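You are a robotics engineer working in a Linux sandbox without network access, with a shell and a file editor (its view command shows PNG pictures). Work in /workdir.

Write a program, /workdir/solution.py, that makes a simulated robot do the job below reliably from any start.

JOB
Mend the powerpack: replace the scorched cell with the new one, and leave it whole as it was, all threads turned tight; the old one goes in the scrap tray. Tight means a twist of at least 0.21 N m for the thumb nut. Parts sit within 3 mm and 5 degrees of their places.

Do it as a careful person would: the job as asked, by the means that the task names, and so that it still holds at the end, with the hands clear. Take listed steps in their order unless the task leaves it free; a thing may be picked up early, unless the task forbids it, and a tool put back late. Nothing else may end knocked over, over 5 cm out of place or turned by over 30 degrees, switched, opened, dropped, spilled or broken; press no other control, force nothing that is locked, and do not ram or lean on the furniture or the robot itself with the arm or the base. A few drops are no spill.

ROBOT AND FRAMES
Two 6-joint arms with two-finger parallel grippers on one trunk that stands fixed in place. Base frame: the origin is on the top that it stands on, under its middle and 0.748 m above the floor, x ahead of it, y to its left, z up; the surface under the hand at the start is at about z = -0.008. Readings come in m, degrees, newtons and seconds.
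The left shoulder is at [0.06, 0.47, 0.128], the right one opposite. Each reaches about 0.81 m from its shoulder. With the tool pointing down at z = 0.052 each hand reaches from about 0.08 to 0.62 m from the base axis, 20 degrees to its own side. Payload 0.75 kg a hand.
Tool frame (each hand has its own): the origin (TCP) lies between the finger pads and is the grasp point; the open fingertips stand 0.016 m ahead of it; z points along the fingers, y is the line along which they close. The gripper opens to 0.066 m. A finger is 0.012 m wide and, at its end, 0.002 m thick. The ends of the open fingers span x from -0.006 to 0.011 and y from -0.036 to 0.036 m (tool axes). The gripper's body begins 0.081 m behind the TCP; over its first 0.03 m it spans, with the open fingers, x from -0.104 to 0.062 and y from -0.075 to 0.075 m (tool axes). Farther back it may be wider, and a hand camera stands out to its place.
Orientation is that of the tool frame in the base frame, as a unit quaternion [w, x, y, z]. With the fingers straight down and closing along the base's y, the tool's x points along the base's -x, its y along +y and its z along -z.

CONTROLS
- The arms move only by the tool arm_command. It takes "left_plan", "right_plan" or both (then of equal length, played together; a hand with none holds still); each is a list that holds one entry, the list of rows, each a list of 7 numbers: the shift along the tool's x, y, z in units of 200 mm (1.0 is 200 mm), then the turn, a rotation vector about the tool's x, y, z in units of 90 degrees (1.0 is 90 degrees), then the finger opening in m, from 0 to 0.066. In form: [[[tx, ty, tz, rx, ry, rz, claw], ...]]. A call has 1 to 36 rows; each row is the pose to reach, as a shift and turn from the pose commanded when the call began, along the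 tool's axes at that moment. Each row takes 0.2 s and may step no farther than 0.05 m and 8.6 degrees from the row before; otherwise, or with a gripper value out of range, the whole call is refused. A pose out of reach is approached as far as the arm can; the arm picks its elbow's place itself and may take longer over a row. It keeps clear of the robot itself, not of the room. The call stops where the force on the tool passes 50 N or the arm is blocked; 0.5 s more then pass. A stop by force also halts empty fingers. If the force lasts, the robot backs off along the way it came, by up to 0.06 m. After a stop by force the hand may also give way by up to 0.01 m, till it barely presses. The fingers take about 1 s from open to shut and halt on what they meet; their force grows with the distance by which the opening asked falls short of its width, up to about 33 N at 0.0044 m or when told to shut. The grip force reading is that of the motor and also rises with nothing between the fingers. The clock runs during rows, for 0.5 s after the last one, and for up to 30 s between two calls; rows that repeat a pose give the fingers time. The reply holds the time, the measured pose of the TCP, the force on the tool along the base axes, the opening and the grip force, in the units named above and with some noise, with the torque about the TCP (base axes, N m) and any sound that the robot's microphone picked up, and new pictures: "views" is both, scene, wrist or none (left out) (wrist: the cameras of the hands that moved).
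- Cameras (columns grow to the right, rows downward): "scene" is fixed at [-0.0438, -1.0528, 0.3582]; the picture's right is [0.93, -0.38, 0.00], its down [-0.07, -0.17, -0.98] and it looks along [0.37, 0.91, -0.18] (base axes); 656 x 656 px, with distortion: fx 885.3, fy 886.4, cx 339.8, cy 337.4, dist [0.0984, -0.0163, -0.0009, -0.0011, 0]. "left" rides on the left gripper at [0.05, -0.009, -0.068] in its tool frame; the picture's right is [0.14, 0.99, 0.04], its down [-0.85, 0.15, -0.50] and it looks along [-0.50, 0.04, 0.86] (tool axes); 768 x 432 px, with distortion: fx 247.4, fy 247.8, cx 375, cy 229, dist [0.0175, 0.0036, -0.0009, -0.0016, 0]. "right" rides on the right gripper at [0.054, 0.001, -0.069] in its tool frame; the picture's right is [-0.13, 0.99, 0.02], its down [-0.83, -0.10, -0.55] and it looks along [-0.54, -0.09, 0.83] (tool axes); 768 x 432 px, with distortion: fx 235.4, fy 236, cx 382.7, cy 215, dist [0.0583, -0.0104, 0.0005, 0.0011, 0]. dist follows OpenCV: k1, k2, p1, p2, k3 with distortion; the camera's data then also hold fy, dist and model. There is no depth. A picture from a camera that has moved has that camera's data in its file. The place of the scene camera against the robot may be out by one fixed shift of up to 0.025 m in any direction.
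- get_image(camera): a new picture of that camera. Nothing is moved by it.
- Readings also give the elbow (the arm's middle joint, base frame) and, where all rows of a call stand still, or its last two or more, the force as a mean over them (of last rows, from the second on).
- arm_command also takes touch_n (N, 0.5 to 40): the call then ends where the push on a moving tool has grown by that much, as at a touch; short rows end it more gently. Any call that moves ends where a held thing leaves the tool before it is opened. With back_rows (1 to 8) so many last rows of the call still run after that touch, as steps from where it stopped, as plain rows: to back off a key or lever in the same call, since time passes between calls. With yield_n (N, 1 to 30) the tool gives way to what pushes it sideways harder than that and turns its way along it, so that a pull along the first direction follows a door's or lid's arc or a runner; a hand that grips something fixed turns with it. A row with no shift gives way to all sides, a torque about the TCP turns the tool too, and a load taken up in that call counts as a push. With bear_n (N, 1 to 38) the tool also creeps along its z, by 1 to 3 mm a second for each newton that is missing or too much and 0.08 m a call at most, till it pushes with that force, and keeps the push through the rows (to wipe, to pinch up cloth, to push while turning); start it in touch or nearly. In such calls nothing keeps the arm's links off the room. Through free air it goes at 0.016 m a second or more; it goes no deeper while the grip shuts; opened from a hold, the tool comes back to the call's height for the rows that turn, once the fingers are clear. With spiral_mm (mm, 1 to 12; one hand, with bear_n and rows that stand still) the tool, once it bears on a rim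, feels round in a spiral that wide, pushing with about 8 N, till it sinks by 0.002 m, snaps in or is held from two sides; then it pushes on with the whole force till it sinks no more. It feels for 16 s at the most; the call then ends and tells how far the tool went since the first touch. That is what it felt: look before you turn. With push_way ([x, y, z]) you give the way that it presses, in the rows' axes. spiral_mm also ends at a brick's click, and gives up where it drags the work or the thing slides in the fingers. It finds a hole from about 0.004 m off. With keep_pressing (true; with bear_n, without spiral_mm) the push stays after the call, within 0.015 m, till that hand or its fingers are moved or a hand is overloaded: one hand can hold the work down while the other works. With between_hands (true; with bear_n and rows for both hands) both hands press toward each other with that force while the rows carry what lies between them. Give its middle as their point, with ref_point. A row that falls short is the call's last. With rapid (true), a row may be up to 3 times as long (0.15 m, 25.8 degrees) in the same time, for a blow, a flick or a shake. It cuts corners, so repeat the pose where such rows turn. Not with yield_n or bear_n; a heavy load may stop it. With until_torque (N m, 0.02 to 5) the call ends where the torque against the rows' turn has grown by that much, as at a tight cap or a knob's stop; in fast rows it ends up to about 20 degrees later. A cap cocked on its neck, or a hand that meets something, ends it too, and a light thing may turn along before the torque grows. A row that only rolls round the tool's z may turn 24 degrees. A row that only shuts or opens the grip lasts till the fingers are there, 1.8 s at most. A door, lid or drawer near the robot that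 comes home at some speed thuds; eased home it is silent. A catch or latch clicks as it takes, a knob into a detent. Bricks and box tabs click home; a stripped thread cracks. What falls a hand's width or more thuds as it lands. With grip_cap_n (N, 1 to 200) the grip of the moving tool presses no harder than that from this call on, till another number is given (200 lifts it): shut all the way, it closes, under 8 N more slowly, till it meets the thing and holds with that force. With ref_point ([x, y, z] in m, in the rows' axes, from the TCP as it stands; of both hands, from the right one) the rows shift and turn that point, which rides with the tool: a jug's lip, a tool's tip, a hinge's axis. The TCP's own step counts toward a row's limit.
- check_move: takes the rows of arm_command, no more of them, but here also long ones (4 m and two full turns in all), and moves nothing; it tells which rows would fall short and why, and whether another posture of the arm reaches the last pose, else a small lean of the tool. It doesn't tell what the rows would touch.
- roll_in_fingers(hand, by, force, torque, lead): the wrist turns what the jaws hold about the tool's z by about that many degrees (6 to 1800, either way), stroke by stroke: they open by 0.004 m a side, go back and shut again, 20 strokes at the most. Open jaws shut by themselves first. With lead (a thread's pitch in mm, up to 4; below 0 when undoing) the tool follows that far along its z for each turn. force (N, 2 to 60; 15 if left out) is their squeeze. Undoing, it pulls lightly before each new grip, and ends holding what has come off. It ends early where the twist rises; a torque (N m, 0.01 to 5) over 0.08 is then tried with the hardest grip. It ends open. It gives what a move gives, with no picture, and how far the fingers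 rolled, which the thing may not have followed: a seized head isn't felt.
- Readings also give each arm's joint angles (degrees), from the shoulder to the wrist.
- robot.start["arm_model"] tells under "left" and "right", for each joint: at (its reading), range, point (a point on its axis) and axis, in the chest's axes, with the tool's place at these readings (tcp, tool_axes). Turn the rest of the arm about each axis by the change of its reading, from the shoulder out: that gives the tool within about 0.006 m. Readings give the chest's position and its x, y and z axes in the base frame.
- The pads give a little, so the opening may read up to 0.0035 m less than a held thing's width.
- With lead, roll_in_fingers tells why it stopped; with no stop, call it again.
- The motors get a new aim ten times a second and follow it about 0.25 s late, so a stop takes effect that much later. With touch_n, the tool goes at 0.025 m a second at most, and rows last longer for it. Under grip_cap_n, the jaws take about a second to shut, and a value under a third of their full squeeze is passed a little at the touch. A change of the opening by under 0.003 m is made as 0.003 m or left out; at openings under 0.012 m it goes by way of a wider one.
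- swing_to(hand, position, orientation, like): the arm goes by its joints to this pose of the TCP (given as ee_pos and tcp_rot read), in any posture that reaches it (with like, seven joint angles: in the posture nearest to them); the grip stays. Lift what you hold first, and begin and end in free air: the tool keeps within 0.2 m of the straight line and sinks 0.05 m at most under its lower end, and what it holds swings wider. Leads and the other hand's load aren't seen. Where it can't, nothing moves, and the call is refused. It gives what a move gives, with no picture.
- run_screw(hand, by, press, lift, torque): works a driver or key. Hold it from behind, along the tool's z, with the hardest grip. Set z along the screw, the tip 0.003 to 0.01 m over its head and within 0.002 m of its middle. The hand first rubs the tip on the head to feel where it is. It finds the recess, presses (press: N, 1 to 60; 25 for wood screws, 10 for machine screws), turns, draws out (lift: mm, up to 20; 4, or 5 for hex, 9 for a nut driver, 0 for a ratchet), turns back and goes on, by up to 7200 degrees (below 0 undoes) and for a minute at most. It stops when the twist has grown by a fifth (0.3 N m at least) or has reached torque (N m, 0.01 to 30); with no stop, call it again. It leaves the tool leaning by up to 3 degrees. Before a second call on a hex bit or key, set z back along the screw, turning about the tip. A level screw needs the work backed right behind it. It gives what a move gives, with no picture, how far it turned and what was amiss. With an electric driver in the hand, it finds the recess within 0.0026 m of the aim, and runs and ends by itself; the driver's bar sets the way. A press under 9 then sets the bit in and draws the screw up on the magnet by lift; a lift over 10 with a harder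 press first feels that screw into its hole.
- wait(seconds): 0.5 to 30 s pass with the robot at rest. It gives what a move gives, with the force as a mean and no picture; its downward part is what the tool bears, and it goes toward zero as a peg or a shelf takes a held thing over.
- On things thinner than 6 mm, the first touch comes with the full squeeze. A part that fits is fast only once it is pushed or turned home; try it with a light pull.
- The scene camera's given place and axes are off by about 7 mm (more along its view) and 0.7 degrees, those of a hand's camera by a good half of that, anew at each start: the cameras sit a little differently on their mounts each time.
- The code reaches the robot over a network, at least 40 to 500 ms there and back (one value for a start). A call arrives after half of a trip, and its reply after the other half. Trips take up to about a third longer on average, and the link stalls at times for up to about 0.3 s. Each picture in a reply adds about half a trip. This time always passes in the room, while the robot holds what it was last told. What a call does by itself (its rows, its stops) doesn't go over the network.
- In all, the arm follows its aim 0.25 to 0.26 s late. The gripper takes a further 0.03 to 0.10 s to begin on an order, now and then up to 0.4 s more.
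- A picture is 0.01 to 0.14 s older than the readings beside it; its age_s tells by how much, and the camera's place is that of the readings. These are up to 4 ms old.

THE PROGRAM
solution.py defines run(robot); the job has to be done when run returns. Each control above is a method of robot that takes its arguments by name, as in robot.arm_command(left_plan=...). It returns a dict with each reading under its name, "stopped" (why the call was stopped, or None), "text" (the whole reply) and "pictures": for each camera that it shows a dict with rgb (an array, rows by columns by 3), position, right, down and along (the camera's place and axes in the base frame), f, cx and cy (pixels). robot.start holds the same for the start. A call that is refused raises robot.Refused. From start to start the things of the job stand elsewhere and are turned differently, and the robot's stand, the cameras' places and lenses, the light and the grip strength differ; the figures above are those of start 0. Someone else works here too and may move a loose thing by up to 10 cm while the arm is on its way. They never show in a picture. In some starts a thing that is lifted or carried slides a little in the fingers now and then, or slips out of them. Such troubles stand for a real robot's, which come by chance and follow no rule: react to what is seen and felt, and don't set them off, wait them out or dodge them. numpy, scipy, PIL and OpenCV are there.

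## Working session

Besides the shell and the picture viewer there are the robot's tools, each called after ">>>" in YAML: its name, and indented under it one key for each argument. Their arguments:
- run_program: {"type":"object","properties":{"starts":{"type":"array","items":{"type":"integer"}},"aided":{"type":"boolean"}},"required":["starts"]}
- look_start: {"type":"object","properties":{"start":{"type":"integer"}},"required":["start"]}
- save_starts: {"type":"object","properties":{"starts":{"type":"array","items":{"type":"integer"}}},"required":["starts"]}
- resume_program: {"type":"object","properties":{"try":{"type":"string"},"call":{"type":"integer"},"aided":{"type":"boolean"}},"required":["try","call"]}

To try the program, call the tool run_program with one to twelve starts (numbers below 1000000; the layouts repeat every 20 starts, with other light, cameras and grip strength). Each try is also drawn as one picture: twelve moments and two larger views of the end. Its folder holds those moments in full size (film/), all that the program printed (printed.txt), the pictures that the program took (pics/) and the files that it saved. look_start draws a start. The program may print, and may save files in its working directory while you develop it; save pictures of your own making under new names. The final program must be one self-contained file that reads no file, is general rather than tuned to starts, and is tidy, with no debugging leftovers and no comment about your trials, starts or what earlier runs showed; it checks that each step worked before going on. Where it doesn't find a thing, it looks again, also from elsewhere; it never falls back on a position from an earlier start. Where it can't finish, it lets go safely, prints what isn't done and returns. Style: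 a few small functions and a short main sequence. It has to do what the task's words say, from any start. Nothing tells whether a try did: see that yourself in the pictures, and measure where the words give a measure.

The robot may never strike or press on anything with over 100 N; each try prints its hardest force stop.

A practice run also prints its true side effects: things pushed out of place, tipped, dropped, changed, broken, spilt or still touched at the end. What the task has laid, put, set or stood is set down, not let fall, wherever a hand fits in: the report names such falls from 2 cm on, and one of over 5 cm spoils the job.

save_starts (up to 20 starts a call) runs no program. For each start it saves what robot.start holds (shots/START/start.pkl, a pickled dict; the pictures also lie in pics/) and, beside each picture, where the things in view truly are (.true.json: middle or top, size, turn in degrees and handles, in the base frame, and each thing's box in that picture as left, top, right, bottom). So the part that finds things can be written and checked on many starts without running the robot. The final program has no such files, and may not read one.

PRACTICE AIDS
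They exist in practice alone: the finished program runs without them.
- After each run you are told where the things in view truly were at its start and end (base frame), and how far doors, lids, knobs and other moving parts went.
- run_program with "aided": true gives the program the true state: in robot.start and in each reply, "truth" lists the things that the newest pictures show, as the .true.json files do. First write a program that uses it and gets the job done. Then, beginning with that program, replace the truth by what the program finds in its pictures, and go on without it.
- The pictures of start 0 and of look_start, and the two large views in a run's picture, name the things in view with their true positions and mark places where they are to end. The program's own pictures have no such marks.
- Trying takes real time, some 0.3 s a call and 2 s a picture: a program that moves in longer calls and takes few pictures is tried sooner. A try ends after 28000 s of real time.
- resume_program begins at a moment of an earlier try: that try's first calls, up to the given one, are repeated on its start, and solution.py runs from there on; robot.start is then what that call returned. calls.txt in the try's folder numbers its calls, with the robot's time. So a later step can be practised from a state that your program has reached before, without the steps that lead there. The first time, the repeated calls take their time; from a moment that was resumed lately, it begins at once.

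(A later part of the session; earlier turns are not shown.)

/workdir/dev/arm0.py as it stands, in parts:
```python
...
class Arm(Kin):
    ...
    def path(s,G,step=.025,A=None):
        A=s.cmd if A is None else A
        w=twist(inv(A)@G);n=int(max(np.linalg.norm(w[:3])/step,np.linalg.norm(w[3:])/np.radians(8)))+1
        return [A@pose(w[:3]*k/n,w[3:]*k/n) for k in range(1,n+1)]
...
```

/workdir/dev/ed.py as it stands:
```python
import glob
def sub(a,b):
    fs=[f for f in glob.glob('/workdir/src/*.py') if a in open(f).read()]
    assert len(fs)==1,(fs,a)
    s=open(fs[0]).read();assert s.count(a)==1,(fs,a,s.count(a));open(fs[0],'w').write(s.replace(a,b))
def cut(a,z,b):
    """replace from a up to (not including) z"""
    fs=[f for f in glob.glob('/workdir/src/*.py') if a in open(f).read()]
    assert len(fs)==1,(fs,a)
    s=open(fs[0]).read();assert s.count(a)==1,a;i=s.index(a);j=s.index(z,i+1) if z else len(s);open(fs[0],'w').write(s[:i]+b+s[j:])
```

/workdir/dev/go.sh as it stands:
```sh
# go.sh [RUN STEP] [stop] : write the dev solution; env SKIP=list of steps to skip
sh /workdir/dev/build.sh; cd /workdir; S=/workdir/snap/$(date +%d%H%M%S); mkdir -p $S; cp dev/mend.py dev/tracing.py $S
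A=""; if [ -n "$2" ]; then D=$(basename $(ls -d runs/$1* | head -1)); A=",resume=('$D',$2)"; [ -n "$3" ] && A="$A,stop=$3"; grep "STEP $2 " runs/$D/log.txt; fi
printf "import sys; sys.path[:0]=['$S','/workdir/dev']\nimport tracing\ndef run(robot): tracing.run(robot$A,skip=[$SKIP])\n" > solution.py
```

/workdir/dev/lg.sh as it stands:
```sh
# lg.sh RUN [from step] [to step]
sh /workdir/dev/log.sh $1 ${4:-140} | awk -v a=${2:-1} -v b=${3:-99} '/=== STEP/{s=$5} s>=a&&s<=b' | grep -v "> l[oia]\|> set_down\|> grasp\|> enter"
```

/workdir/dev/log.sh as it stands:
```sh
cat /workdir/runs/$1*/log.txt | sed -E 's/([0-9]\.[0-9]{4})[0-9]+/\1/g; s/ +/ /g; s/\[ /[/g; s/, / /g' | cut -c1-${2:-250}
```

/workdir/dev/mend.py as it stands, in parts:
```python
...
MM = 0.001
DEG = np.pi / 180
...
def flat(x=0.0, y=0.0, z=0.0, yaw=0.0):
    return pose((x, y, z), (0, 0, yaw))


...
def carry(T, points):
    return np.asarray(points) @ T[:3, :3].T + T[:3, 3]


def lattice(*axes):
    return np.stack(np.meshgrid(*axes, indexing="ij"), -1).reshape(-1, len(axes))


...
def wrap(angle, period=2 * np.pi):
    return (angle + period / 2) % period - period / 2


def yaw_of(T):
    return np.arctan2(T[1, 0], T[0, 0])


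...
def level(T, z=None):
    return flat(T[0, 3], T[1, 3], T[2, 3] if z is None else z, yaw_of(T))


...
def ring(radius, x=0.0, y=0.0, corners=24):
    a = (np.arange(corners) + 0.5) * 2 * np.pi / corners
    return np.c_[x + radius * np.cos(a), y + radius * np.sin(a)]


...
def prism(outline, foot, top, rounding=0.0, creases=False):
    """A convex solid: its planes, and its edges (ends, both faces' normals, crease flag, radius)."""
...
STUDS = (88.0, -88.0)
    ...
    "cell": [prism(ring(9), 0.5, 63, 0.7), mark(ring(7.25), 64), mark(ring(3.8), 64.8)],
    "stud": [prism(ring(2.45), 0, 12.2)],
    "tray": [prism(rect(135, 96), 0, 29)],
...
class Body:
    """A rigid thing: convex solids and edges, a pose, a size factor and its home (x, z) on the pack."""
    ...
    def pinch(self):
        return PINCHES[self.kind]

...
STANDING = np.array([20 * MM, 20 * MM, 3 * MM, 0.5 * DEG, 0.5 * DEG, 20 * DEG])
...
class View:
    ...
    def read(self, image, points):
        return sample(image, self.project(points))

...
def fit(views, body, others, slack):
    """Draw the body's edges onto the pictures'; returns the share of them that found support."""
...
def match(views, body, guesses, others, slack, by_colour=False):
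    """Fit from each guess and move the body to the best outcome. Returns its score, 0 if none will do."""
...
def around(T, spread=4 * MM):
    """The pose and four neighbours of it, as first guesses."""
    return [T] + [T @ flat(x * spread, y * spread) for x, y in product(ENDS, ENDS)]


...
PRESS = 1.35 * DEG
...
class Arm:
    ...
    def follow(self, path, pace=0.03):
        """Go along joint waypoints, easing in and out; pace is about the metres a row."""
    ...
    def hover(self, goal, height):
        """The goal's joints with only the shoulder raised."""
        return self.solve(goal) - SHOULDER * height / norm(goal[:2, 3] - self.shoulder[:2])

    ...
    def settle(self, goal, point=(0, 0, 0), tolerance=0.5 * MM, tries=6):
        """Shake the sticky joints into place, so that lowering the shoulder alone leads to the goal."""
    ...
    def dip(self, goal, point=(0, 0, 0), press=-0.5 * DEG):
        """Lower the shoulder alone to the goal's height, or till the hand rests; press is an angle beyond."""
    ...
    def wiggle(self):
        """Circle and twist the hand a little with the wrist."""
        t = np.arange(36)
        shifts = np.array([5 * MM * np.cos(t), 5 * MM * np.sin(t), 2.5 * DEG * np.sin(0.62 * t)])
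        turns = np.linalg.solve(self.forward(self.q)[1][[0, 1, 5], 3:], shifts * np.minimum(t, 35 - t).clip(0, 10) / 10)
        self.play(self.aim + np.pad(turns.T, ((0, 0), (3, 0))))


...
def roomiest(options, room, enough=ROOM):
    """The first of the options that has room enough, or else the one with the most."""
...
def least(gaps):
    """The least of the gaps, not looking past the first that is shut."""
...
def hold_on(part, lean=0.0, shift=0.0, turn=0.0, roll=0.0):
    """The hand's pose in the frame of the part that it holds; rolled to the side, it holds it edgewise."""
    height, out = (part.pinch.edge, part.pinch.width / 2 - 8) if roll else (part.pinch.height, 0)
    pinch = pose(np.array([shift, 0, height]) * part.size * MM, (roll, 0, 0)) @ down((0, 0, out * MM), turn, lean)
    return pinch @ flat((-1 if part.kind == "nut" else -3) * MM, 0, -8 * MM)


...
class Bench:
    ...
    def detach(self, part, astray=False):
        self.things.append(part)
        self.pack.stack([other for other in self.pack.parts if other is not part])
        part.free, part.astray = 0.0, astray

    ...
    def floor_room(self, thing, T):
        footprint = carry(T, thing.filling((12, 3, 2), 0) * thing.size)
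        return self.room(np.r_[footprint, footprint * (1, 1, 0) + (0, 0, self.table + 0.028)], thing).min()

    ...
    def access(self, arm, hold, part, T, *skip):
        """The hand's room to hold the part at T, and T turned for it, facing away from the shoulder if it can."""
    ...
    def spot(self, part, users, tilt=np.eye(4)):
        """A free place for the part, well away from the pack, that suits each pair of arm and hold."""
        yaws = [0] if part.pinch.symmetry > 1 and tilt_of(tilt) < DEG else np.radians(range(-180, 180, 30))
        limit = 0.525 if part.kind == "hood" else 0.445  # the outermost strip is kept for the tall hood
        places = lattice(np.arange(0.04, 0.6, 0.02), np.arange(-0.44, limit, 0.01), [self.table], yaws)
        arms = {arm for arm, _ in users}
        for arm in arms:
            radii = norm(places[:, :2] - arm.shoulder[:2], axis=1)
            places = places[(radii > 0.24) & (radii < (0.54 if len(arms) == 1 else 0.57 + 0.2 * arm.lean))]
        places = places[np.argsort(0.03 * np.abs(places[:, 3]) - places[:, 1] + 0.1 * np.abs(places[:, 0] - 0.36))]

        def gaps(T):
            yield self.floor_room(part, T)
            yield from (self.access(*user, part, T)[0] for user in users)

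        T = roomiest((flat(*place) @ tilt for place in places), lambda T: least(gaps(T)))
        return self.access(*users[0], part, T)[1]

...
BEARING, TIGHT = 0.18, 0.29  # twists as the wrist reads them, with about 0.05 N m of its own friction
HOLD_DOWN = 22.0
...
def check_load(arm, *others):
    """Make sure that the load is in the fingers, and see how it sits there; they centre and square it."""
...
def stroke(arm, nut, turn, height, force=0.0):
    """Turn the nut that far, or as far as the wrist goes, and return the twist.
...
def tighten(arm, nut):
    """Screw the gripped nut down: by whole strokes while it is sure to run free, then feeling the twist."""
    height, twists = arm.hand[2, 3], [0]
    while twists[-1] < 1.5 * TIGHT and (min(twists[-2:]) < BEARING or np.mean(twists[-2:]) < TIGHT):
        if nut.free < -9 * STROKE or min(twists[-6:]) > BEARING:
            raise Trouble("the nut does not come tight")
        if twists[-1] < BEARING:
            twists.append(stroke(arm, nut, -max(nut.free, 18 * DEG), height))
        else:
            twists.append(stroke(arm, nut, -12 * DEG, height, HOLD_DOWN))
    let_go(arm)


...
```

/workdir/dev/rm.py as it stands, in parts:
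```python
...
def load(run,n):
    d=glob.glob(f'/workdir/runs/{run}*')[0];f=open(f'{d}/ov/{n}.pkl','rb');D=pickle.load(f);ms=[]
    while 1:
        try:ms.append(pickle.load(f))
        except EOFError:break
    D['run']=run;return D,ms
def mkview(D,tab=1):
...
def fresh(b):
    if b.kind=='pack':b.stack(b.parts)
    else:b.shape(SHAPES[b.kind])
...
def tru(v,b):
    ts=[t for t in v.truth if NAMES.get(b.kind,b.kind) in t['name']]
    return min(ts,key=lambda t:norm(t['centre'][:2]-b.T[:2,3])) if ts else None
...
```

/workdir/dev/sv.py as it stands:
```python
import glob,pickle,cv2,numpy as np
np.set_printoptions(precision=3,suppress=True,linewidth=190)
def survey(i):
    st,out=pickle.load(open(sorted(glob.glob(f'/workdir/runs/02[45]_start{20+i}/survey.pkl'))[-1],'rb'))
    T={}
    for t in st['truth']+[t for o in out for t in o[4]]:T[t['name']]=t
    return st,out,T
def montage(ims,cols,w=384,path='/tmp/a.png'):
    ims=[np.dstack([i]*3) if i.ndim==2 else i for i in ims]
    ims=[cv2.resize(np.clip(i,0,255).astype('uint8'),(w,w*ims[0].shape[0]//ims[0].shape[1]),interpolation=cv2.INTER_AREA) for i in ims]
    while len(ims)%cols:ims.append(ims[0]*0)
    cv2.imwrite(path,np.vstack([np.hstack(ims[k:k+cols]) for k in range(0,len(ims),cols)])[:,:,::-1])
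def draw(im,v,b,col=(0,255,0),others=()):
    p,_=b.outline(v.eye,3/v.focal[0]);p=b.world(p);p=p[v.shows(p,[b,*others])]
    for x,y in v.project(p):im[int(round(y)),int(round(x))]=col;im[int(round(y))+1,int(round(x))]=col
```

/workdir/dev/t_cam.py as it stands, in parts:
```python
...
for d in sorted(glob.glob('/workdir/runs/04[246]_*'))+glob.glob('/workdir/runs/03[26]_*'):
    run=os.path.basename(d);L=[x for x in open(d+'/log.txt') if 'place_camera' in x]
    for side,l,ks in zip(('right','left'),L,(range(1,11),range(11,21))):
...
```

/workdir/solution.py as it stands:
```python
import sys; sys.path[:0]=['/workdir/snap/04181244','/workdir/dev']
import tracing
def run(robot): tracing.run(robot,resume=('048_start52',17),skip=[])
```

View /tmp/a.png

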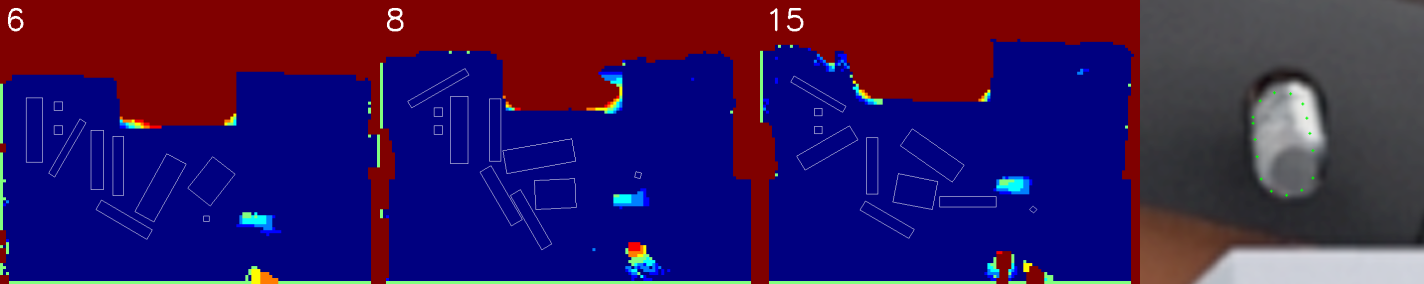

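```bash
cd /workdir/dev; python - <<'E'
from ed import *
sub('"stud": [prism(ring(2.45), 0, 12.2)]','"stud": [prism(ring(2.9), 0, 11.8)]')
E
cat > t_spot2.py <<'E'
from rm import *
import time
def spot(self,part,user,nl,hl,cy,cx):
    lim={'nut':nl,'handle':hl}.get(part.kind,.53)
    places = lattice(np.arange(0.04, 0.6, 0.02), np.arange(-0.2, lim+.005, 0.01), [self.table],
                     np.radians([0] if part.pinch.symmetry > 1 else range(-150, 31, 30)))
    radii=norm(places[:,:2]-user[0].shoulder[:2],axis=1)
    places=places[(radii>.24)&(radii<.54)];x,y,z,a=places.T
    places=places[np.argsort(cy*abs(a)-y+cx*x)]
    def gaps(T):
        yield self.floor_room(part,T);yield self.access(*user,part,T)[0]
    return roomiest((flat(*p) for p in places),lambda T:least(gaps(T)))
W=pickle.load(open('/tmp/wp.pkl','rb'))
for par in product((.49,.44),(.53,.44),(.12,),(.1,-.1,-.5,.5)):
    res=[];t=time.time()
    for i in (1,5,6,8,15,7):
        B=pickle.load(open(f'states/{i}.pkl','rb'))
        for b in B.things+B.pack.parts+B.fixtures:fresh(b)
        B.pack.T=W[i];m=1
        for p in B.pack.nuts+B.pack.layers[::-1]:
            u=(B.left,hold_on(p))
            try:p.T=spot(B,p,u,*par)
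            except Trouble:m=0;break
            m=min(m,B.floor_room(p,p.T),B.access(*u,p,p.T)[0]);B.detach(p)
        res.append(f'{m*1e3:.0f}')
    print(par,*res,f'{time.time()-t:.0f}s',flush=True)
E
sh go.sh 048 17; export OMP_NUM_THREADS=1 OPENBLAS_NUM_THREADS=1; (nice python t_spot2.py > /tmp/sp.txt 2>&1 &)
```

```text
[560 p121]  === STEP 17 put_on nut t1375 cpu27
```

>>> resume_program:
  try: "048_start52"
  call: 560
  aided: true

```text
start 52: the program ran to its end; ended at 1586 s after 89 calls; force stops 0; side effects: none; picture: runs/050_start52/film.png
truly, at the start (base frame, m): powerpack base middle [0.292, 0.136, 0.059], turned -10.0 degrees; cell middle [0.054, -0.295, 0.025], turned -134.0 degrees; pack hood middle [0.292, 0.136, 0.053], turned -10.0 degrees; carrying handle middle [0.292, 0.136, 0.124], turned -10.0 degrees; thumb nut middle [0.2, 0.152, 0.123], turned -10.0 degrees; thumb nut middle [0.384, 0.12, 0.123], turned -10.0 degrees; pack scrap top [0.265, -0.021, -0.006], turned 93.0 degrees; scrap tray middle [0.265, -0.021, 0.005], turned 93.0 degrees
truly, at the end (base frame, m): powerpack base middle [0.296, 0.135, 0.059], turned -10.0 degrees; pack hood middle [0.296, 0.136, 0.053], turned -10.0 degrees; carrying handle middle [0.297, 0.135, 0.124], turned -10.0 degrees; thumb nut middle [0.204, 0.151, 0.123], turned 140.0 degrees; thumb nut middle [0.388, 0.12, 0.123], turned 161.0 degrees; scorched cell middle [0.266, -0.023, 0.029], turned 113.0 degrees; pack scrap top [0.265, -0.021, -0.006], turned 93.0 degrees
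```

```bash
cd /workdir; sh dev/lg.sh 050 10 20 130 | grep -v "settle\|adjust\|stroke -18 tq 0.0" | tr -s ' ' | cut -c1-120 | head -90; cat /tmp/sp.txt
```

```text
[560 p121] === STEP 17 put_on nut t0 cpu0
[562 p122] match pack 0.69 c0.52 d [1.5 2.5 0.1 0.5 0.1 -1.1] err[2.4 5.8 1.8] tilt0 
[564 p123] match nut 0.93 c1.00 d [-0.7 -0.6 -0.8 0. 0. -0.3] err[-5. 6.8 1.5] tilt0 
[566 p124] match nut 0.91 c1.00 d [0.3 0.2 -0.1 -0. 0. 0.5] err[-4.8 6.5 1.4] tilt0 
[574 p124] dip [-0.6 -0.7 -0.3 0.2 0.4 -0.2] lag0.27
[575 p124] set_claw gap 0.0273
[577 p125] match nut 0.85 c1.00 d [0.4 -0.1 -0.2 0.1 -0.1 0. ] err[-4. 7.3 2.6] tilt7 
[577 p125] check_load x1.7 z7.7 pitch0.2
[580 p126] match nut 0.67 c1.00 d [-0.1 -0.1 0.1 0.1 -0.1 0. ] err[2.5 6.5 2.7] tilt0 
[580 p126] check_load x1.8 z7.7 pitch0.2
[580 p126] match pack 0.68 c0.78 d [-2.1 0.3 -0.3 0.1 0. 0.2] err[0.4 5.7 2. ] tilt0 
[580 p126] match stud 0.74 c0.00 d [0.7 -0. 0. -0. 0. -0. ] 
[582 p126] dip [-0.1 -0.5 -7.1 0.6 0.4 -0. ] lag0.57
[583 p127] match nut 0.71 c1.00 d [-0.1 -0.1 -0. -0.1 0.6 0. ] err[2.2 5.5 1.9] tilt0 
[583 p127] check_load x1.7 z7.7 pitch-0.3
[584 p127] stroke -315 tq 0.04 free 1592 [352. 128.2 141.2 156.3] gap 0.0273 lag[0.2 -0.5]
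[588 p128] match pack 0.68 c0.61 d [1. 1.1 0.4 0.5 0.2 0. ] err[2.5 5.6 1.9] tilt0 
[590 p129] match nut 0.75 c1.00 d [0.2 1.6 5.9 0. -0.1 18. ] err[2.3 5.8 3.1] tilt0 
[597 p129] dip [-0.9 -0.5 -1.5 0.1 0.8 -0. ] lag-0.09
[598 p129] set_claw gap 0.0273
[599 p129] stroke -1592 tq 0.04 free 1277 [351.5 128.6 137.1 156.4] gap 0.0273 lag[-1.3 -0.3]
[601 p129] stroke -1277 tq 0.1 free 962 [351.7 129.6 136.8 156.5] gap 0.0273 lag[-0.9 -0.4]
[603 p129] stroke -962 tq 0.11 free 647 [352.4 129.4 136.7 156.6] gap 0.0276 lag[-1.3 -0.4]
[605 p129] stroke -647 tq 0.09 free 332 [352.1 129.1 136.6 156.5] gap 0.0276 lag[-1.5 -0.3]
[607 p129] stroke -332 tq 0.09 free 17 [351.1 128.2 137.2 156.3] gap 0.0273 lag[-0.8 -0.4]
[619 p129] stroke -18 tq 0.1 free -181 [353.4 128.1 137. -86.6] gap 0.0273 lag[-1.2 -0.3]
[622 p129] stroke -18 tq 0.11 free -235 [352.2 127.6 136.6 -140.6] gap 0.0273 lag[-1.3 -0.4]
[629 p129] stroke -18 tq 0.15 free -334 [353.7 129.4 136.8 76.2] gap 0.0273 lag[-1.4 -1. ]
[630 p129] stroke -18 tq 0.4 free -352 [353.8 129.2 136.7 59.1] gap 0.0273 lag[-1.4 -2. ]
[632 p129] stroke -12 tq 0.66 free -364 [353.9 129. 136.5 47.6] gap 0.0273 lag[-1.2 -2.2]
[633 p129] === STEP 18 put_pack_back t1550 cpu6
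[635 p130] match pack 0.72 c0.61 d [-0.8 4. 0.3 0.5 0.4 1.3] err[3. 5.4 1.6] tilt0 
[637 p131] match pack 0.69 c0.50 d [-0.7 1.1 -0.4 0.6 0.3 -0.1] err[3. 5. 1.2] tilt0 
[640 p131] dip [-1.3 0.3 0.1 -0. 0.1 -0.3] lag0.10
[641 p131] set_claw gap 0.059
[645 p131] haul [4. -1.2 5.3 -0.2 -0.2 -0. ] lag-2.10
[648 p132] match pack 0.72 c0.62 d [-0.2 1.9 -0.1 0.5 0.4 0.1] err[3.2 6.3 1.2] tilt0 
[648 p132] === STEP 19 clear_hands t1580 cpu12
[649 p132] END t1586 cpu12
(0.49, 0.53, 0.12, 0.1) 24 17 10 24 20 23 72s
(0.49, 0.53, 0.12, -0.1) 22 25 13 18 23 23 65s
(0.49, 0.53, 0.12, -0.5) 23 22 19 20 18 23 78s
(0.49, 0.53, 0.12, 0.5) 22 22 10 23 23 23 48s
```

```bash
cd /workdir/dev; pkill -f t_spot2; cat /tmp/sp.txt | tail -n +5; sed -i 's/-y+cx\*x)/-y+.5*abs(x-cx))/; s/for par in product((.49,.44),(.53,.44),(.12,),(.1,-.1,-.5,.5))/for par in eval(sys.argv[1])/; s/radii<.54/radii<.52/' t_spot2.py;  export OMP_NUM_THREADS=1 OPENBLAS_NUM_THREADS=1; python t_spot2.py "[(.49,.53,.12,.42),(.49,.53,.12,.34)]" & python t_spot2.py "[(.49,.53,.12,.46),(.49,.53,.12,.38)]"; wait
```

```text
(0.49, 0.53, 0.12, 0.46) 23 21 19 17 13 23 78s
(0.49, 0.53, 0.12, 0.42) 20 22 17 17 16 21 81s
(0.49, 0.53, 0.12, 0.38) 25 22 12 15 15 23 77s
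(0.49, 0.53, 0.12, 0.34) 19 21 12 17 23 21 79s
```

```bash
cd /workdir/dev; python - <<'E'
from ed import *
sub("""        limit = 0.525 if part.kind == "hood" else 0.445  # the outermost strip is kept for the tall hood
""","""        limit = 0.495 if part.pinch.symmetry > 1 else 0.535  # over a round part, the hand needs room to turn
""")
sub("(0.54 if len(arms) == 1","(0.52 if len(arms) == 1")
sub("0.03 * np.abs(places[:, 3]) - places[:, 1] + 0.1 * np.abs(places[:, 0] - 0.36)","0.12 * np.abs(places[:, 3]) - places[:, 1] + 0.5 * np.abs(places[:, 0] - 0.42)")
sub("twists.append(stroke(arm, nut, -12 * DEG, height, HOLD_DOWN))","twists.append(stroke(arm, nut, -(12 if twists[-1] < TIGHT else 6) * DEG, height, HOLD_DOWN))")
E
sh go.sh
```

```text
(no output)
```

>>> run_program:
  starts: [62,65]
  aided: true

```text
start 62: the program ran to its end; ended at 1485 s after 604 calls; force stops 0; side effects: none; picture: runs/051_start62/film.png
truly, at the start (base frame, m): powerpack base middle [0.257, 0.17, 0.059], turned -61.0 degrees; cell middle [0.174, 0.049, 0.026], turned -28.0 degrees; pack hood middle [0.257, 0.17, 0.054], turned -61.0 degrees; carrying handle middle [0.257, 0.17, 0.121], turned -61.0 degrees; thumb nut middle [0.214, 0.249, 0.122], turned 93.0 degrees; thumb nut middle [0.301, 0.092, 0.121], turned -61.0 degrees; pack scrap top [0.386, -0.036, -0.003], turned -27.0 degrees; leaflet middle [0.6, 0.124, 0.126], turned -83.0 degrees
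truly, at the end (base frame, m): powerpack base middle [0.261, 0.164, 0.059], turned -60.0 degrees; pack hood middle [0.261, 0.163, 0.054], turned -60.0 degrees; carrying handle middle [0.262, 0.164, 0.121], turned -60.0 degrees; thumb nut middle [0.216, 0.241, 0.121], turned 30.0 degrees; thumb nut middle [0.306, 0.086, 0.121], turned -103.0 degrees; scorched cell middle [0.388, -0.033, 0.03], turned 42.0 degrees; pack scrap top [0.386, -0.035, -0.003], turned -27.0 degrees; mug middle [0.039, -0.244, 0.041], turned -134.0 degrees

start 65: the program ran to its end; ended at 1594 s after 609 calls; force stops 0; side effects: none; picture: runs/051_start65/film.png
truly, at the start (base frame, m): powerpack base middle [0.187, 0.163, 0.063], turned -20.0 degrees; cell middle [0.219, -0.055, 0.03], turned 176.0 degrees; pack hood middle [0.187, 0.163, 0.058], turned -20.0 degrees; carrying handle middle [0.187, 0.163, 0.127], turned -20.0 degrees; thumb nut middle [0.102, 0.195, 0.126], turned -20.0 degrees; thumb nut middle [0.273, 0.131, 0.128], turned -80.0 degrees; pack scrap top [0.33, -0.115, 0.0], turned 12.0 degrees; leaflet middle [0.529, 0.058, 0.136], turned -82.0 degrees
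truly, at the end (base frame, m): powerpack base middle [0.186, 0.16, 0.063], turned -23.0 degrees; pack hood middle [0.186, 0.16, 0.058], turned -23.0 degrees; carrying handle middle [0.186, 0.16, 0.127], turned -23.0 degrees; thumb nut middle [0.102, 0.196, 0.126], turned -104.0 degrees; thumb nut middle [0.269, 0.124, 0.126], turned -176.0 degrees; scorched cell middle [0.331, -0.112, 0.034], turned 75.0 degrees; pack scrap top [0.33, -0.115, 0.0], turned 12.0 degrees
put on bar: the bar has moved
```

```bash
cd /workdir; cat > dev/sum.py <<'E'
# sum.py RUN : a short account of a traced run
import sys,glob,re
for pat in sys.argv[1:]:
  for d in sorted(glob.glob(f'/workdir/runs/{pat}*')):
    L=open(d+'/log.txt').read().split('\n');print('##',d[14:]);steps=[]
    for l in L:
        if '=== STEP' in l:steps.append([l])
        elif steps:steps[-1].append(l)
    for S in steps:
        T='\n'.join(S);h=re.sub(r'\s+',' ',S[0].replace('=== STEP','')).split(' cpu')[0]
        sc={}
        for k,s in re.findall(r'match ([a-z ]+) (\d\.\d\d)',T):sc[k]=min(sc.get(k,9),float(s))
        low={k:s for k,s in sc.items() if s<{'pack':.62,'stud':.6}.get(k,.55)}
        tq=re.findall(r'stroke (-?\d+) tq (\S+) free (\S+)',T);o=[]
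        if low:o.append(f'LOW{low}')
        if tq:o.append('tq '+' '.join(t[1] for t in (tq[-4:] if tq[0][0][0]=='-' else [t for t in tq if t[0]=='22']))+(f' free{tq[-1][2]} max{max([0]+[float(t[1]) for t in tq[:-4]])}' if tq[0][0][0]=='-' else ''))
        if '> enter' in T:
            E=T.split('> enter')[-1].split('slide')[0].split('stroke')[0];n=E.count('dip');w=E.count('wiggle')
            if n>1 or w:o.append(f'pecks{n} wig{w}')
        cl=re.findall(r'check_load x(\S+) z(\S+) pitch(\S+)',T)
        if cl:
            z=[float(c[1]) for c in cl];x=[float(c[0]) for c in cl];p=[float(c[2]) for c in cl]
            if max(z)>11 or min(z)<5.5 or max(x)-min(x)>3:o.append(f'x{min(x)}..{max(x)} z{min(z)}..{max(z)} p{min(p)}..{max(p)}')
        o+=[re.sub(r'\s+SAID [a-z ]*:','',l) for l in S if 'SAID' in l]
        if T.count('> seek'):o.append(f'seek{T.count("> seek")}')
        if 'leant' in T:o.append('LEANT')
        if o:print(h,*o)
    print(L[-2][:80])
E
python dev/sum.py 051
```

```text
## 051_start62
[66 p30] 2 take_off nut t175 tq 0.14
[105 p34] 3 take_off nut t305 tq 0.08
[143 p38] 4 take_off handle t436 LOW{'handle': 0.49}
[225 p58] 9 scrap_old_cell t637 LOW{'pack': 0.58, 'old cell': 0.48, 'tray': 0.51}
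[277 p70] 10 fit_new_cell t767 LOW{'pack': 0.55}
[305 p76] 11 put_on bar t833 LOW{'pack': 0.57}
[331 p82] 12 put_on pad t887 pecks2 wig1
[435 p107] 16 put_on nut t1110 tq 0.06 0.09 0.25 0.48 free-580 max0.11
[516 p115] 17 put_on nut t1287 tq 0.01 0.08 0.29 0.36 free-575 max0.12
[604 p124]  END t1484 cpu113
## 051_start65
[67 p30] 2 take_off nut t191 tq 0.09
[107 p34] 3 take_off nut t328 tq 0.08
[146 p38] 4 take_off handle t467 LOW{'handle': 0.52}
[225 p58] 9 scrap_old_cell t669 LOW{'old cell': 0.53}
[272 p72] 10 fit_new_cell t791 LOW{'pack': 0.59}
[295 p78] 11 put_on bar t848 [302 p81] the bar has moved
[324 p87] 12 put_on pad t912 pecks7 wig5 x2.3..7.0 z7.0..8.4 p0.1..23.5
[371 p99] 13 put_on board t1034 pecks1 wig1
[446 p117] 16 put_on nut t1208 tq 0.04 0.11 0.3 0.39 free-593 max0.1
[526 p125] 17 put_on nut t1392 tq 0.04 0.06 0.25 0.45 free-602 max0.09
[609 p134]  END t1594 cpu125
```

View /workdir/runs/051_start65/film.png

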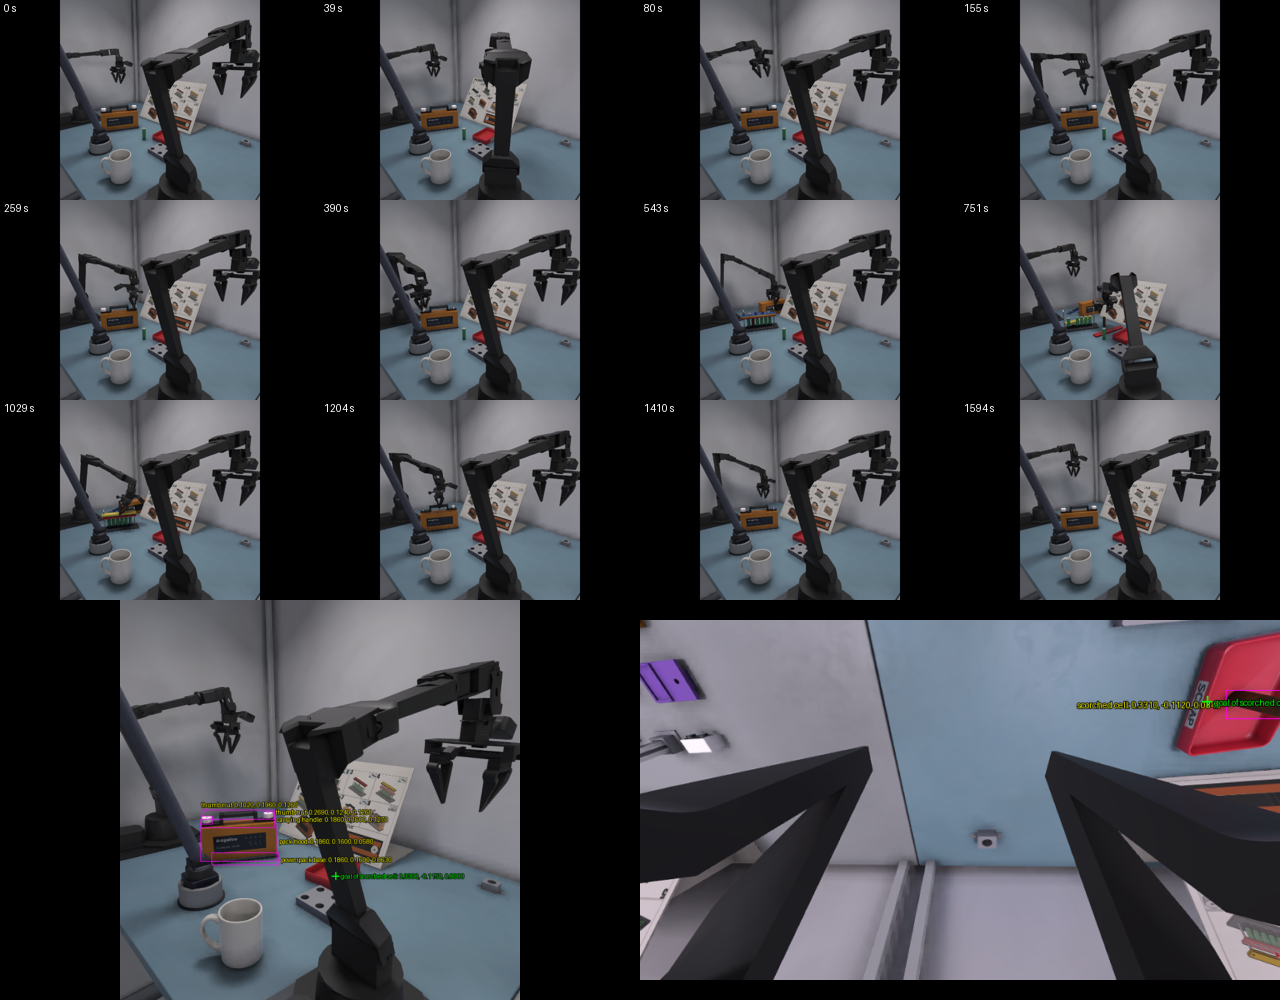

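```bash
cd /workdir; sh dev/lg.sh 051_start65 11 13 130 | tr -s ' ' | cut -c1-120; sh dev/lg.sh 051_start62 11 12 130 | tr -s ' ' | cut -c1-120 | grep "pack\|dip\|wig\|settle"
```

```text
[295 p78] === STEP 11 put_on bar t848 cpu95
[298 p79] match pack 0.69 c1.00 d [-2.3 0.1 0.1 -0. 0.2 -0.5] err[-0.8 -0.1 -0.1] tilt0 
[300 p80] match bar 0.95 c1.00 d [-0.6 -0.3 0.3 0.1 0.2 0.1] err[-0.2 -0.2 0.1] tilt0 
[302 p81] match bar 0.79 c0.86 d [-72.7 14.8 -0.1 0.4 0.1 0. ] err[5.1 -0.5 0.2] tilt0 
[302 p81] TROUBLE in grasp the bar has moved
[302 p81] SAID put on bar: the bar has moved
[304 p82] match pack 0.69 c1.00 d [-0.5 -0.4 0. -0.1 0.3 -0. ] err[-0.8 -0.4 -0.3] tilt0 
[306 p83] match bar 0.96 c1.00 d [-5.4 1.1 -0.3 0. 0.2 0.1] err[-0.3 0.6 -0.4] tilt0 
[308 p84] match bar 0.95 c1.00 d [0.4 0.2 0.4 0.1 0.2 0.1] err[0.1 0.8 -0. ] tilt0 
[309 p84] settle [-0.1 0.1 0. -0.1 0.1 0.1]
[312 p84] dip [0. 1.5 -1.2 0.2 0. -0.1] lag-0.23
[313 p84] set_claw gap 0.036
[315 p85] match bar 0.94 c0.80 d [0.1 -0.1 -0.2 -0.3 -0. 0.1] err[-0.2 0.9 -0. ] tilt5 
[315 p85] check_load x2.9 z7.1 pitch0.0
[317 p86] match bar 0.91 c0.80 d [0. -0. -0.1 -0.1 -0.1 0.1] err[-0.1 0.2 -0.6] tilt0 
[317 p86] check_load x2.8 z7.1 pitch0.1
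[319 p86] settle [-0.3 0. -0. 0.7 0.3 0.1]
[320 p86] dip [0.6 -0.9 -7.5 1.6 0.7 0.2] lag0.05
[321 p87] match bar 0.92 c0.80 d [0. -0. -0.1 -0. 0. 0.1] err[0.1 -0.5 0.3] tilt2 
[321 p87] check_load x2.8 z7.2 pitch0.1
[322 p87] slide [0.2 -0.4 0.7 0.2 0.1 0.2] lag-0.12
[323 p87] dip [0.1 -0.3 -0.2 1.1 0.4 0.1] lag1.53
[324 p87] === STEP 12 put_on pad t912 cpu99
[326 p88] match pack 0.94 c1.00 d [-0.7 -0. -0.5 0.4 0.1 0.1] err[-1.2 0.3 -0.8] tilt0 
[328 p89] match pad 0.98 c1.00 d [-0.1 -0.6 0.4 0. -0. 0.2] err[-0.3 0.1 0.6] tilt0 
[330 p90] match pad 0.97 c1.00 d [0.1 0.2 0.3 0. -0. 0.1] err[-0.2 0.3 0.9] tilt0 
[332 p90] settle [-0.3 0.2 0. -0.2 0.1 0.1]
[334 p90] dip [-0.3 0.2 0.4 -0.2 0. 0.1] lag0.10
[335 p90] set_claw gap 0.036
[337 p91] match pad 0.96 c0.90 d [0. 0. 0.1 0.1 -0.1 -0.1] err[0.2 -0.1 0.4] tilt8 
[337 p91] check_load x2.3 z8.3 pitch0.1
[339 p92] match pad 0.94 c0.93 d [-0. -0. -0.1 -0. 0. -0.1] err[0.1 0.2 -0. ] tilt0 
[339 p92] check_load x2.3 z8.4 pitch0.1
[340 p92] settle [0.1 -0.2 -0. 0.2 0.2 -0.2]
[341 p92] dip [-1.1 -0.7 0.4 0. 0.1 -0.1] lag1.45
[342 p92] wiggle [184.6 161.2 137.8 -20.6]
[343 p93] match pad 0.86 c0.98 d [0. -0. 0.4 -0. -8.2 0.1] err[-1.5 0.6 -0.2] tilt7 
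[343 p93] check_load x3.8 z8.0 pitch8.3
[345 p93] settle [-0.5 0. 0. 0.5 -0. 0.2]
[346 p93] dip [-0.2 -0.6 0. 0.3 0. 0.3] lag1.36
[347 p93] wiggle [188.9 160.7 139.4 -20.8]
[348 p94] match pad 0.92 c1.00 d [0. -0.1 0.2 0. -6.9 0.3] err[-1.4 1. 0.3] tilt6 
[348 p94] check_load x5.1 z8.1 pitch15.0
[349 p94] settle [0. -0.6 0. 0. 0.1 -0. ]
[350 p94] dip [0.3 -1.6 -5. 0.8 0.7 0.1] lag0.25
[351 p95] match pad 0.97 c1.00 d [0. -0. -0.1 0. -4. 0.3] err[-2.2 0.8 0.4] tilt3 
[351 p95] check_load x5.7 z8.4 pitch18.8
[353 p95] settle [-0. 0. 0. 0.4 -0.1 -0.1]
[354 p95] dip [-0.3 -1.1 0.3 0.7 0.3 0. ] lag0.94
[355 p95] wiggle [188. 157.8 146.1 -21.8]
[356 p96] match pad 0.98 c1.00 d [-0. -0. 0.7 0. -0.6 0.2] err[-1.8 0.9 0.1] tilt0 
[356 p96] check_load x6.1 z7.8 pitch19.4
[358 p96] settle [-0.6 0.1 0. 0.1 0. 0. ]
[359 p96] dip [-0.4 -0.5 0.4 0.3 0.3 -0.1] lag1.06
[360 p96] wiggle [189.3 156.5 140.5 -20.9]
[361 p97] match pad 0.97 c1.00 d [0. -0. 0.7 0. 2.4 0.2] err[-1.4 0.4 0. ] tilt3 
[361 p97] check_load x5.9 z7.0 pitch17.1
[362 p97] settle [-0.2 -0.6 0. -0. 0.2 -0. ]
[363 p97] dip [-0.4 0.7 -8.5 1.2 0.4 -0.2] lag0.29
[364 p98] match pad 0.97 c1.00 d [0. -0.1 -0.1 0. -6.1 0.1] err[-2.1 1.1 0.6] tilt6 
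[364 p98] check_load x6.9 z7.4 pitch22.9
[365 p98] settle [-0.3 -0.1 0. -0.1 -0.1 -0. ]
[366 p98] dip [0.2 -0.7 0.7 0.1 0.3 -0. ] lag0.96
[367 p98] wiggle [194.8 156.5 138.1 -21.1]
[368 p99] match pad 0.98 c1.00 d [0. -0.1 0.1 0. -0.6 0. ] err[-2.1 1. 0.4] tilt1 
[368 p99] check_load x7.0 z7.4 pitch23.5
[369 p99] slide [0.8 -1.1 0.1 0. -0.1 -0.1] lag-0.21
[370 p99] dip [0.4 -0.8 0.6 0.4 0.9 -0. ] lag1.67
[371 p99] === STEP 13 put_on board t1034 cpu102
[373 p100] match pack 0.90 c1.00 d [1.4 -1.3 0.5 -0.2 0.1 -0.4] err[-2.2 0.3 0.4] tilt0 
[375 p101] match board 0.74 c0.67 d [0.3 -1.8 -0.4 -0.1 -0.2 -0.1] err[0.7 -1.6 -0.5] tilt0 
[377 p102] match board 0.79 c0.75 d [-0.4 0.5 1. -0.1 0. 0.1] err[0.1 -1.4 0.8] tilt0 
[378 p102] settle [0.1 -0.3 0. 0.1 -0.1 -0. ]
[381 p102] dip [0.5 -0.7 2. 0.1 -0.5 -0.1] lag0.99
[382 p102] set_claw gap 0.0404
[384 p103] match board 0.80 c0.51 d [0.1 0. 0.2 0.1 -0.1 0.2] err[0.4 -0.6 0.4] tilt8 
[384 p103] check_load x2.6 z9.9 pitch-0.1
[386 p104] match board 0.81 c0.31 d [0. 0. -0.1 0.1 -0.2 0.1] err[-0.1 -0.2 -0.9] tilt0 
[386 p104] check_load x2.6 z10.0 pitch0.1
[388 p104] settle [-0.6 0.3 -0. 0.1 0. -0. ]
[389 p104] dip [-0.3 -0.6 -1.5 0.5 0.2 -0. ] lag0.87
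[390 p104] wiggle [186.9 158.3 139.3 -21.6]
[391 p105] match board 0.83 c0.30 d [0. 0. 0.1 0.2 -1. 0.1] err[-0.7 -0.5 -1. ] tilt1 
[391 p105] check_load x2.6 z9.9 pitch1.1
[392 p105] slide [-0.5 -1.1 -0.2 0.2 0.2 -0. ] lag-0.33
[393 p105] dip [-0.1 -0.3 -1.6 1.1 0.8 -0.1] lag1.44
[308 p77] match pack 0.57 c0.85 d [-1.6 0.5 0.3 0.1 0. 0.3] err[-1.1 -0.7 1.1] tilt0 
[314 p79] settle [-0. 0.2 -0. 0.3 0.1 -0. ]
[317 p79] dip [-0. 0.3 -0.5 0.3 0.1 0. ] lag-0.18
[326 p81] settle [-0.5 0.1 0. 0.3 0.6 -0. ]
[327 p81] dip [-0.4 0.3 -9.1 1.5 1.4 0.1] lag-0.14
[330 p82] dip [0.4 0.6 -0.2 1.1 0.5 0.2] lag1.61
[333 p83] match pack 0.90 c1.00 d [0.4 -0.1 1.2 -0.1 0.2 0.1] err[-0.8 -0.3 1.6] tilt0 
[340 p85] settle [0.1 0.3 -0. 0. 0.8 0. ]
[342 p85] dip [1.8 0. 0.3 -0.3 0.4 -0. ] lag0.04
[351 p87] settle [0.1 -0.4 -0. 0.3 0.5 -0.2]
[352 p87] dip [0.3 -0.5 -1.1 0.6 0.7 -0.2] lag0.94
[353 p87] wiggle [262.1 162. 144.2 -61.3]
[355 p88] settle [-0.1 -0.1 -0. 0.1 0.1 0.1]
[356 p88] dip [-1.4 0.5 -9.2 1.3 1.2 -0. ] lag-0.04
[359 p89] dip [0.7 0.8 -0.7 1.2 0.7 -0.1] lag1.21
```

```bash
cd /workdir/dev; cat > t_pk.py <<'E'
from rm import *
import re
def cases(runs):
  for run in runs:
    for d in sorted(glob.glob(f'/workdir/runs/{run}*')):
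        T=open(d+'/log.txt').read()
        for S in T.split('=== STEP')[1:]:
            h=S.split('\n')[0]
            if 'put_on' not in h or 'nut' in h or '> enter' not in S:continue
            S=S.split('> enter')[0]
            n=int(re.findall(r'p(\d+)\]\s+match pack',S)[-1]);e=np.array(re.findall(r'err\[(.*?)\]',S)[-1].split(),float)
            yield os.path.basename(d),h.split()[2],n,e
if __name__=='__main__':
  R=[]
  for run,kind,n,e in cases(sys.argv[1:]):
    D,ms=load(run,n);v=mkview(D,0);pack,T0=ms[0][:2];fresh(pack);F=pack.T;t=tru(v,pack)
    def rel(T):return (carry(T,(0,0,.125))[:2]*1e3-t['centre'][:2]*1e3-e[:2])@F[:2,:2]
    o=[rel(F),rel(level(F))]
    pack.T=level(F,T0[2,3]);fit([v],pack,(),STANDING*(1,1,.01,.01,.01,1));o.append(rel(pack.T))
    pack.T=level(F,T0[2,3]);fit([v],pack,(),STANDING*(1,1,1,.01,.01,1));o.append(rel(pack.T))
    pack.T=F;fit([v],pack,(),STANDING*(1,1,1,9,9,1));o.append(rel(pack.T))
    pack.T=F;z=max([10]+[p.home[1]+{'bar':8,'pad':10,'board':13,'hood':99,'cell':0}[p.kind] for p in pack.parts])
    st=Body('stud',F,pack.size,[prism(ring(2.9,x),z+1,128.8) for x in STUDS]);s=match([v],st,around(F,MM),(),STANDING*(.1,.1,.01,.01,.01,.05));o.append(rel(st.T))
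    print(run[4:],kind.ljust(6),*o,f'{s:.2f} yaw{np.degrees(wrap(yaw_of(F)-np.radians(t["turn"] if "turn" in t else t["yaw"]),np.pi)):.1f}');R.append(o)
  print(*np.mean(R,0));print(*np.std(R,0))
E
python t_pk.py 048 051 03[2-5]
```

```text
Traceback (most recent call last):
  File "/workdir/dev/t_pk.py", line 18, in <module>
    o=[rel(F),rel(level(F))]
       ~~~^^^
  File "/workdir/dev/t_pk.py", line 17, in rel
    def rel(T):return (carry(T,(0,0,.125))[:2]*1e3-t['centre'][:2]*1e3-e[:2])@F[:2,:2]
                                                   ~~~~~~~~~~~~~~~^~~~
TypeError: can't multiply sequence by non-int of type 'float'
```

```bash
cd /workdir/dev; sed -i "s/t\['centre'\]\[:2\]\*1e3/np.array(t['centre'][:2])*1e3/; s/ yaw{np.degrees.*:.1f}'/'/" t_pk.py; python t_pk.py 048 051 03[2-5]; python -c "
from rm import *
print(load('051_start65',88)[0]['truth'][:2])"
```

```text
start52 bar    [-0.7  0.3] [-1.4 -0.1] [-0.5  0.1] [-0.8  0. ] [-0.6  0.3] [-1.3  0.2] 0.51
start52 pad    [-1.2  1.1] [-1.4 -0.2] [-0.9  0.6] [-1.9  0.5] [-1.   1.1] [-1.2  0.3] 0.65
start52 board  [-0.9  1. ] [-1.1  0.1] [-0.1  0.8] [-0.9  0.7] [-0.7  1. ] [-1.3  0.5] 0.75
start52 hood   [-0.9  0.8] [-1.  -0.3] [-0.8  0.4] [-0.8  0.4] [-0.8  0.8] [-1.1  0.1] 0.63
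start52 handle [-2.1  1.6] [-2.3  1.9] [-1.5  1.6] [-2.3  1.6] [-1.8  1.3] [-2.3  1. ] 0.72
start62 bar    [0.6 0.1] [0.6 0.3] [0.7 0.3] [0.6 0.2] [0.6 0.1] [ 0.3 -0.1] 0.49
start62 pad    [1.1 0.2] [0.7 0.1] [1.3 0.1] [0.9 0.1] [1.3 0.2] [ 0.4 -0.3] 0.56
start62 board  [1.4 0.4] [ 1.3 -0.1] [2.5 0.2] [1.2 0.2] [1.4 0.4] [ 0.6 -0.1] 0.66
start62 hood   [0.9 0. ] [ 0.8 -0.2] [ 0.8 -0. ] [ 0.9 -0. ] [0.9 0.1] [0.8 0.2] 0.52
start62 handle [-0.1 -0.5] [ 0.4 -0.6] [ 1.1 -0.5] [ 0.4 -0.5] [-0.6 -0.2] [-1.1 -0.7] 0.61
start65 bar    [-0.2 -0.7] [-0.8 -0.9] [-0.6 -0.8] [-0.3 -0.8] [-0.1 -0.7] [-0.5 -0.8] 0.48
start65 pad    [-1.1 -0.8] [-1.4  0.1] [-1.6 -0.4] [-1.3 -0.4] [-1.1 -0.8] [-0.9 -0.4] 0.53
start65 board  [-2. -0.] [-2.3 -0.5] [-1.9 -0.2] [-2.4 -0.2] [-1.7 -0. ] [-2.3 -0.4] 0.71
start65 hood   [0.9 2. ] [1.4 0.9] [-0.2  1.6] [0.9 1.7] [0.9 2. ] [0.4 1.3] 0.51
start65 handle [-0.1  1.1] [-0.4  1.4] [-1.3  1.1] [-0.4  1.2] [0.2 1. ] [-0.9  0.9] 0.62
start3 bar    [-1.1 -0.4] [-1.4 -0.8] [-1.1 -0.7] [-1.2 -0.7] [-1.1 -0.4] [-0.8 -0.4] 0.46
start3 bar    [-1.7 -0. ] [-1.9 -0.5] [-1.7 -0.3] [-1.8 -0.3] [-1.8  0. ] [-1.5 -0.1] 0.44
start3 pad    [ 0.4 -1.2] [-0.1 -0.7] [ 0.7 -1. ] [ 0.1 -1. ] [ 0.2 -1.2] [ 0.4 -0.8] 0.49
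start3 board  [-1.6 -1.9] [-1.7 -1.3] [ 0.  -1.6] [-1.  -1.6] [-1.3 -1.9] [-1.6 -1.4] 0.58
start3 hood   [-0.6 -0.2] [-0.5 -0. ] [-0.6 -0.1] [-0.7 -0.2] [-0.7 -0.2] [-1.8 -0.4] 0.47
start3 handle [-5.8 -1.4] [-5.8 -1.5] [-5.4 -1.4] [-6.3 -1.4] [-6.3 -1.2] [-7.4 -1.5] 0.64
[-0.7  0.1] [-0.9 -0.1] [-0.5 -0. ] [-0.8 -0. ] [-0.7  0.1] [-1.1 -0.1]
[1.5 1. ] [1.6 0.8] [1.6 0.8] [1.6 0.8] [1.6 0.9] [1.7 0.7]
[{'name': 'powerpack base', 'centre': [0.184, 0.163, 0.063], 'size': [0.228, 0.075, 0.134], 'yaw': -21.0, 'tilt': 0, 'foot_top_z': [-0.004, 0.131]}, {'name': 'cell', 'centre': [0.148, 0.178, 0.04], 'size': [0.019, 0.019, 0.067], 'yaw': 44.0, 'tilt': 0, 'foot_top_z': [0.007, 0.074]}]
```

```bash
cd /workdir/dev; cat > exp52.py <<'E'
import mend,tracing,numpy as np
from mend import *
def enter(arm,pack,entry,bores):
    def depth():
        check_load(arm,pack);return (carry(entry,bores)-carry(arm.load.T,bores))[:,2]*1e3
    for off in [(0,0,0),(2.5,0,0),(-2.5,0,0),(0,2.5,0),(0,-2.5,0),(0,0,1.3),(0,0,-1.3),(1.5,1.5,.8),(-1.5,1.5,-.8)]:
      for pr in (.25,.5):
        goal,point=entry@flat(off[0]*MM,off[1]*MM,0,off[2]*DEG)@inv(arm.grip),carry(arm.grip,bores.mean(0))
        arm.follow([arm.hover(goal,0.012)]);arm.settle(goal,point);arm.dip(goal,point,PRESS*pr);a=depth()
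        if a.min()<2.5:arm.wiggle()
        arm.dip(goal,point,PRESS);print(off,pr,a,depth(),f'pitch{arm.grip[0,2]/DEG:.0f}')
    raise tracing.Abort
mend.enter=enter
E
sh go.sh 051_start65 12; sed -i 's/^import tracing/import tracing,exp52/' ../solution.py
```

```text
[324 p87]  === STEP 12 put_on pad t912 cpu99
```

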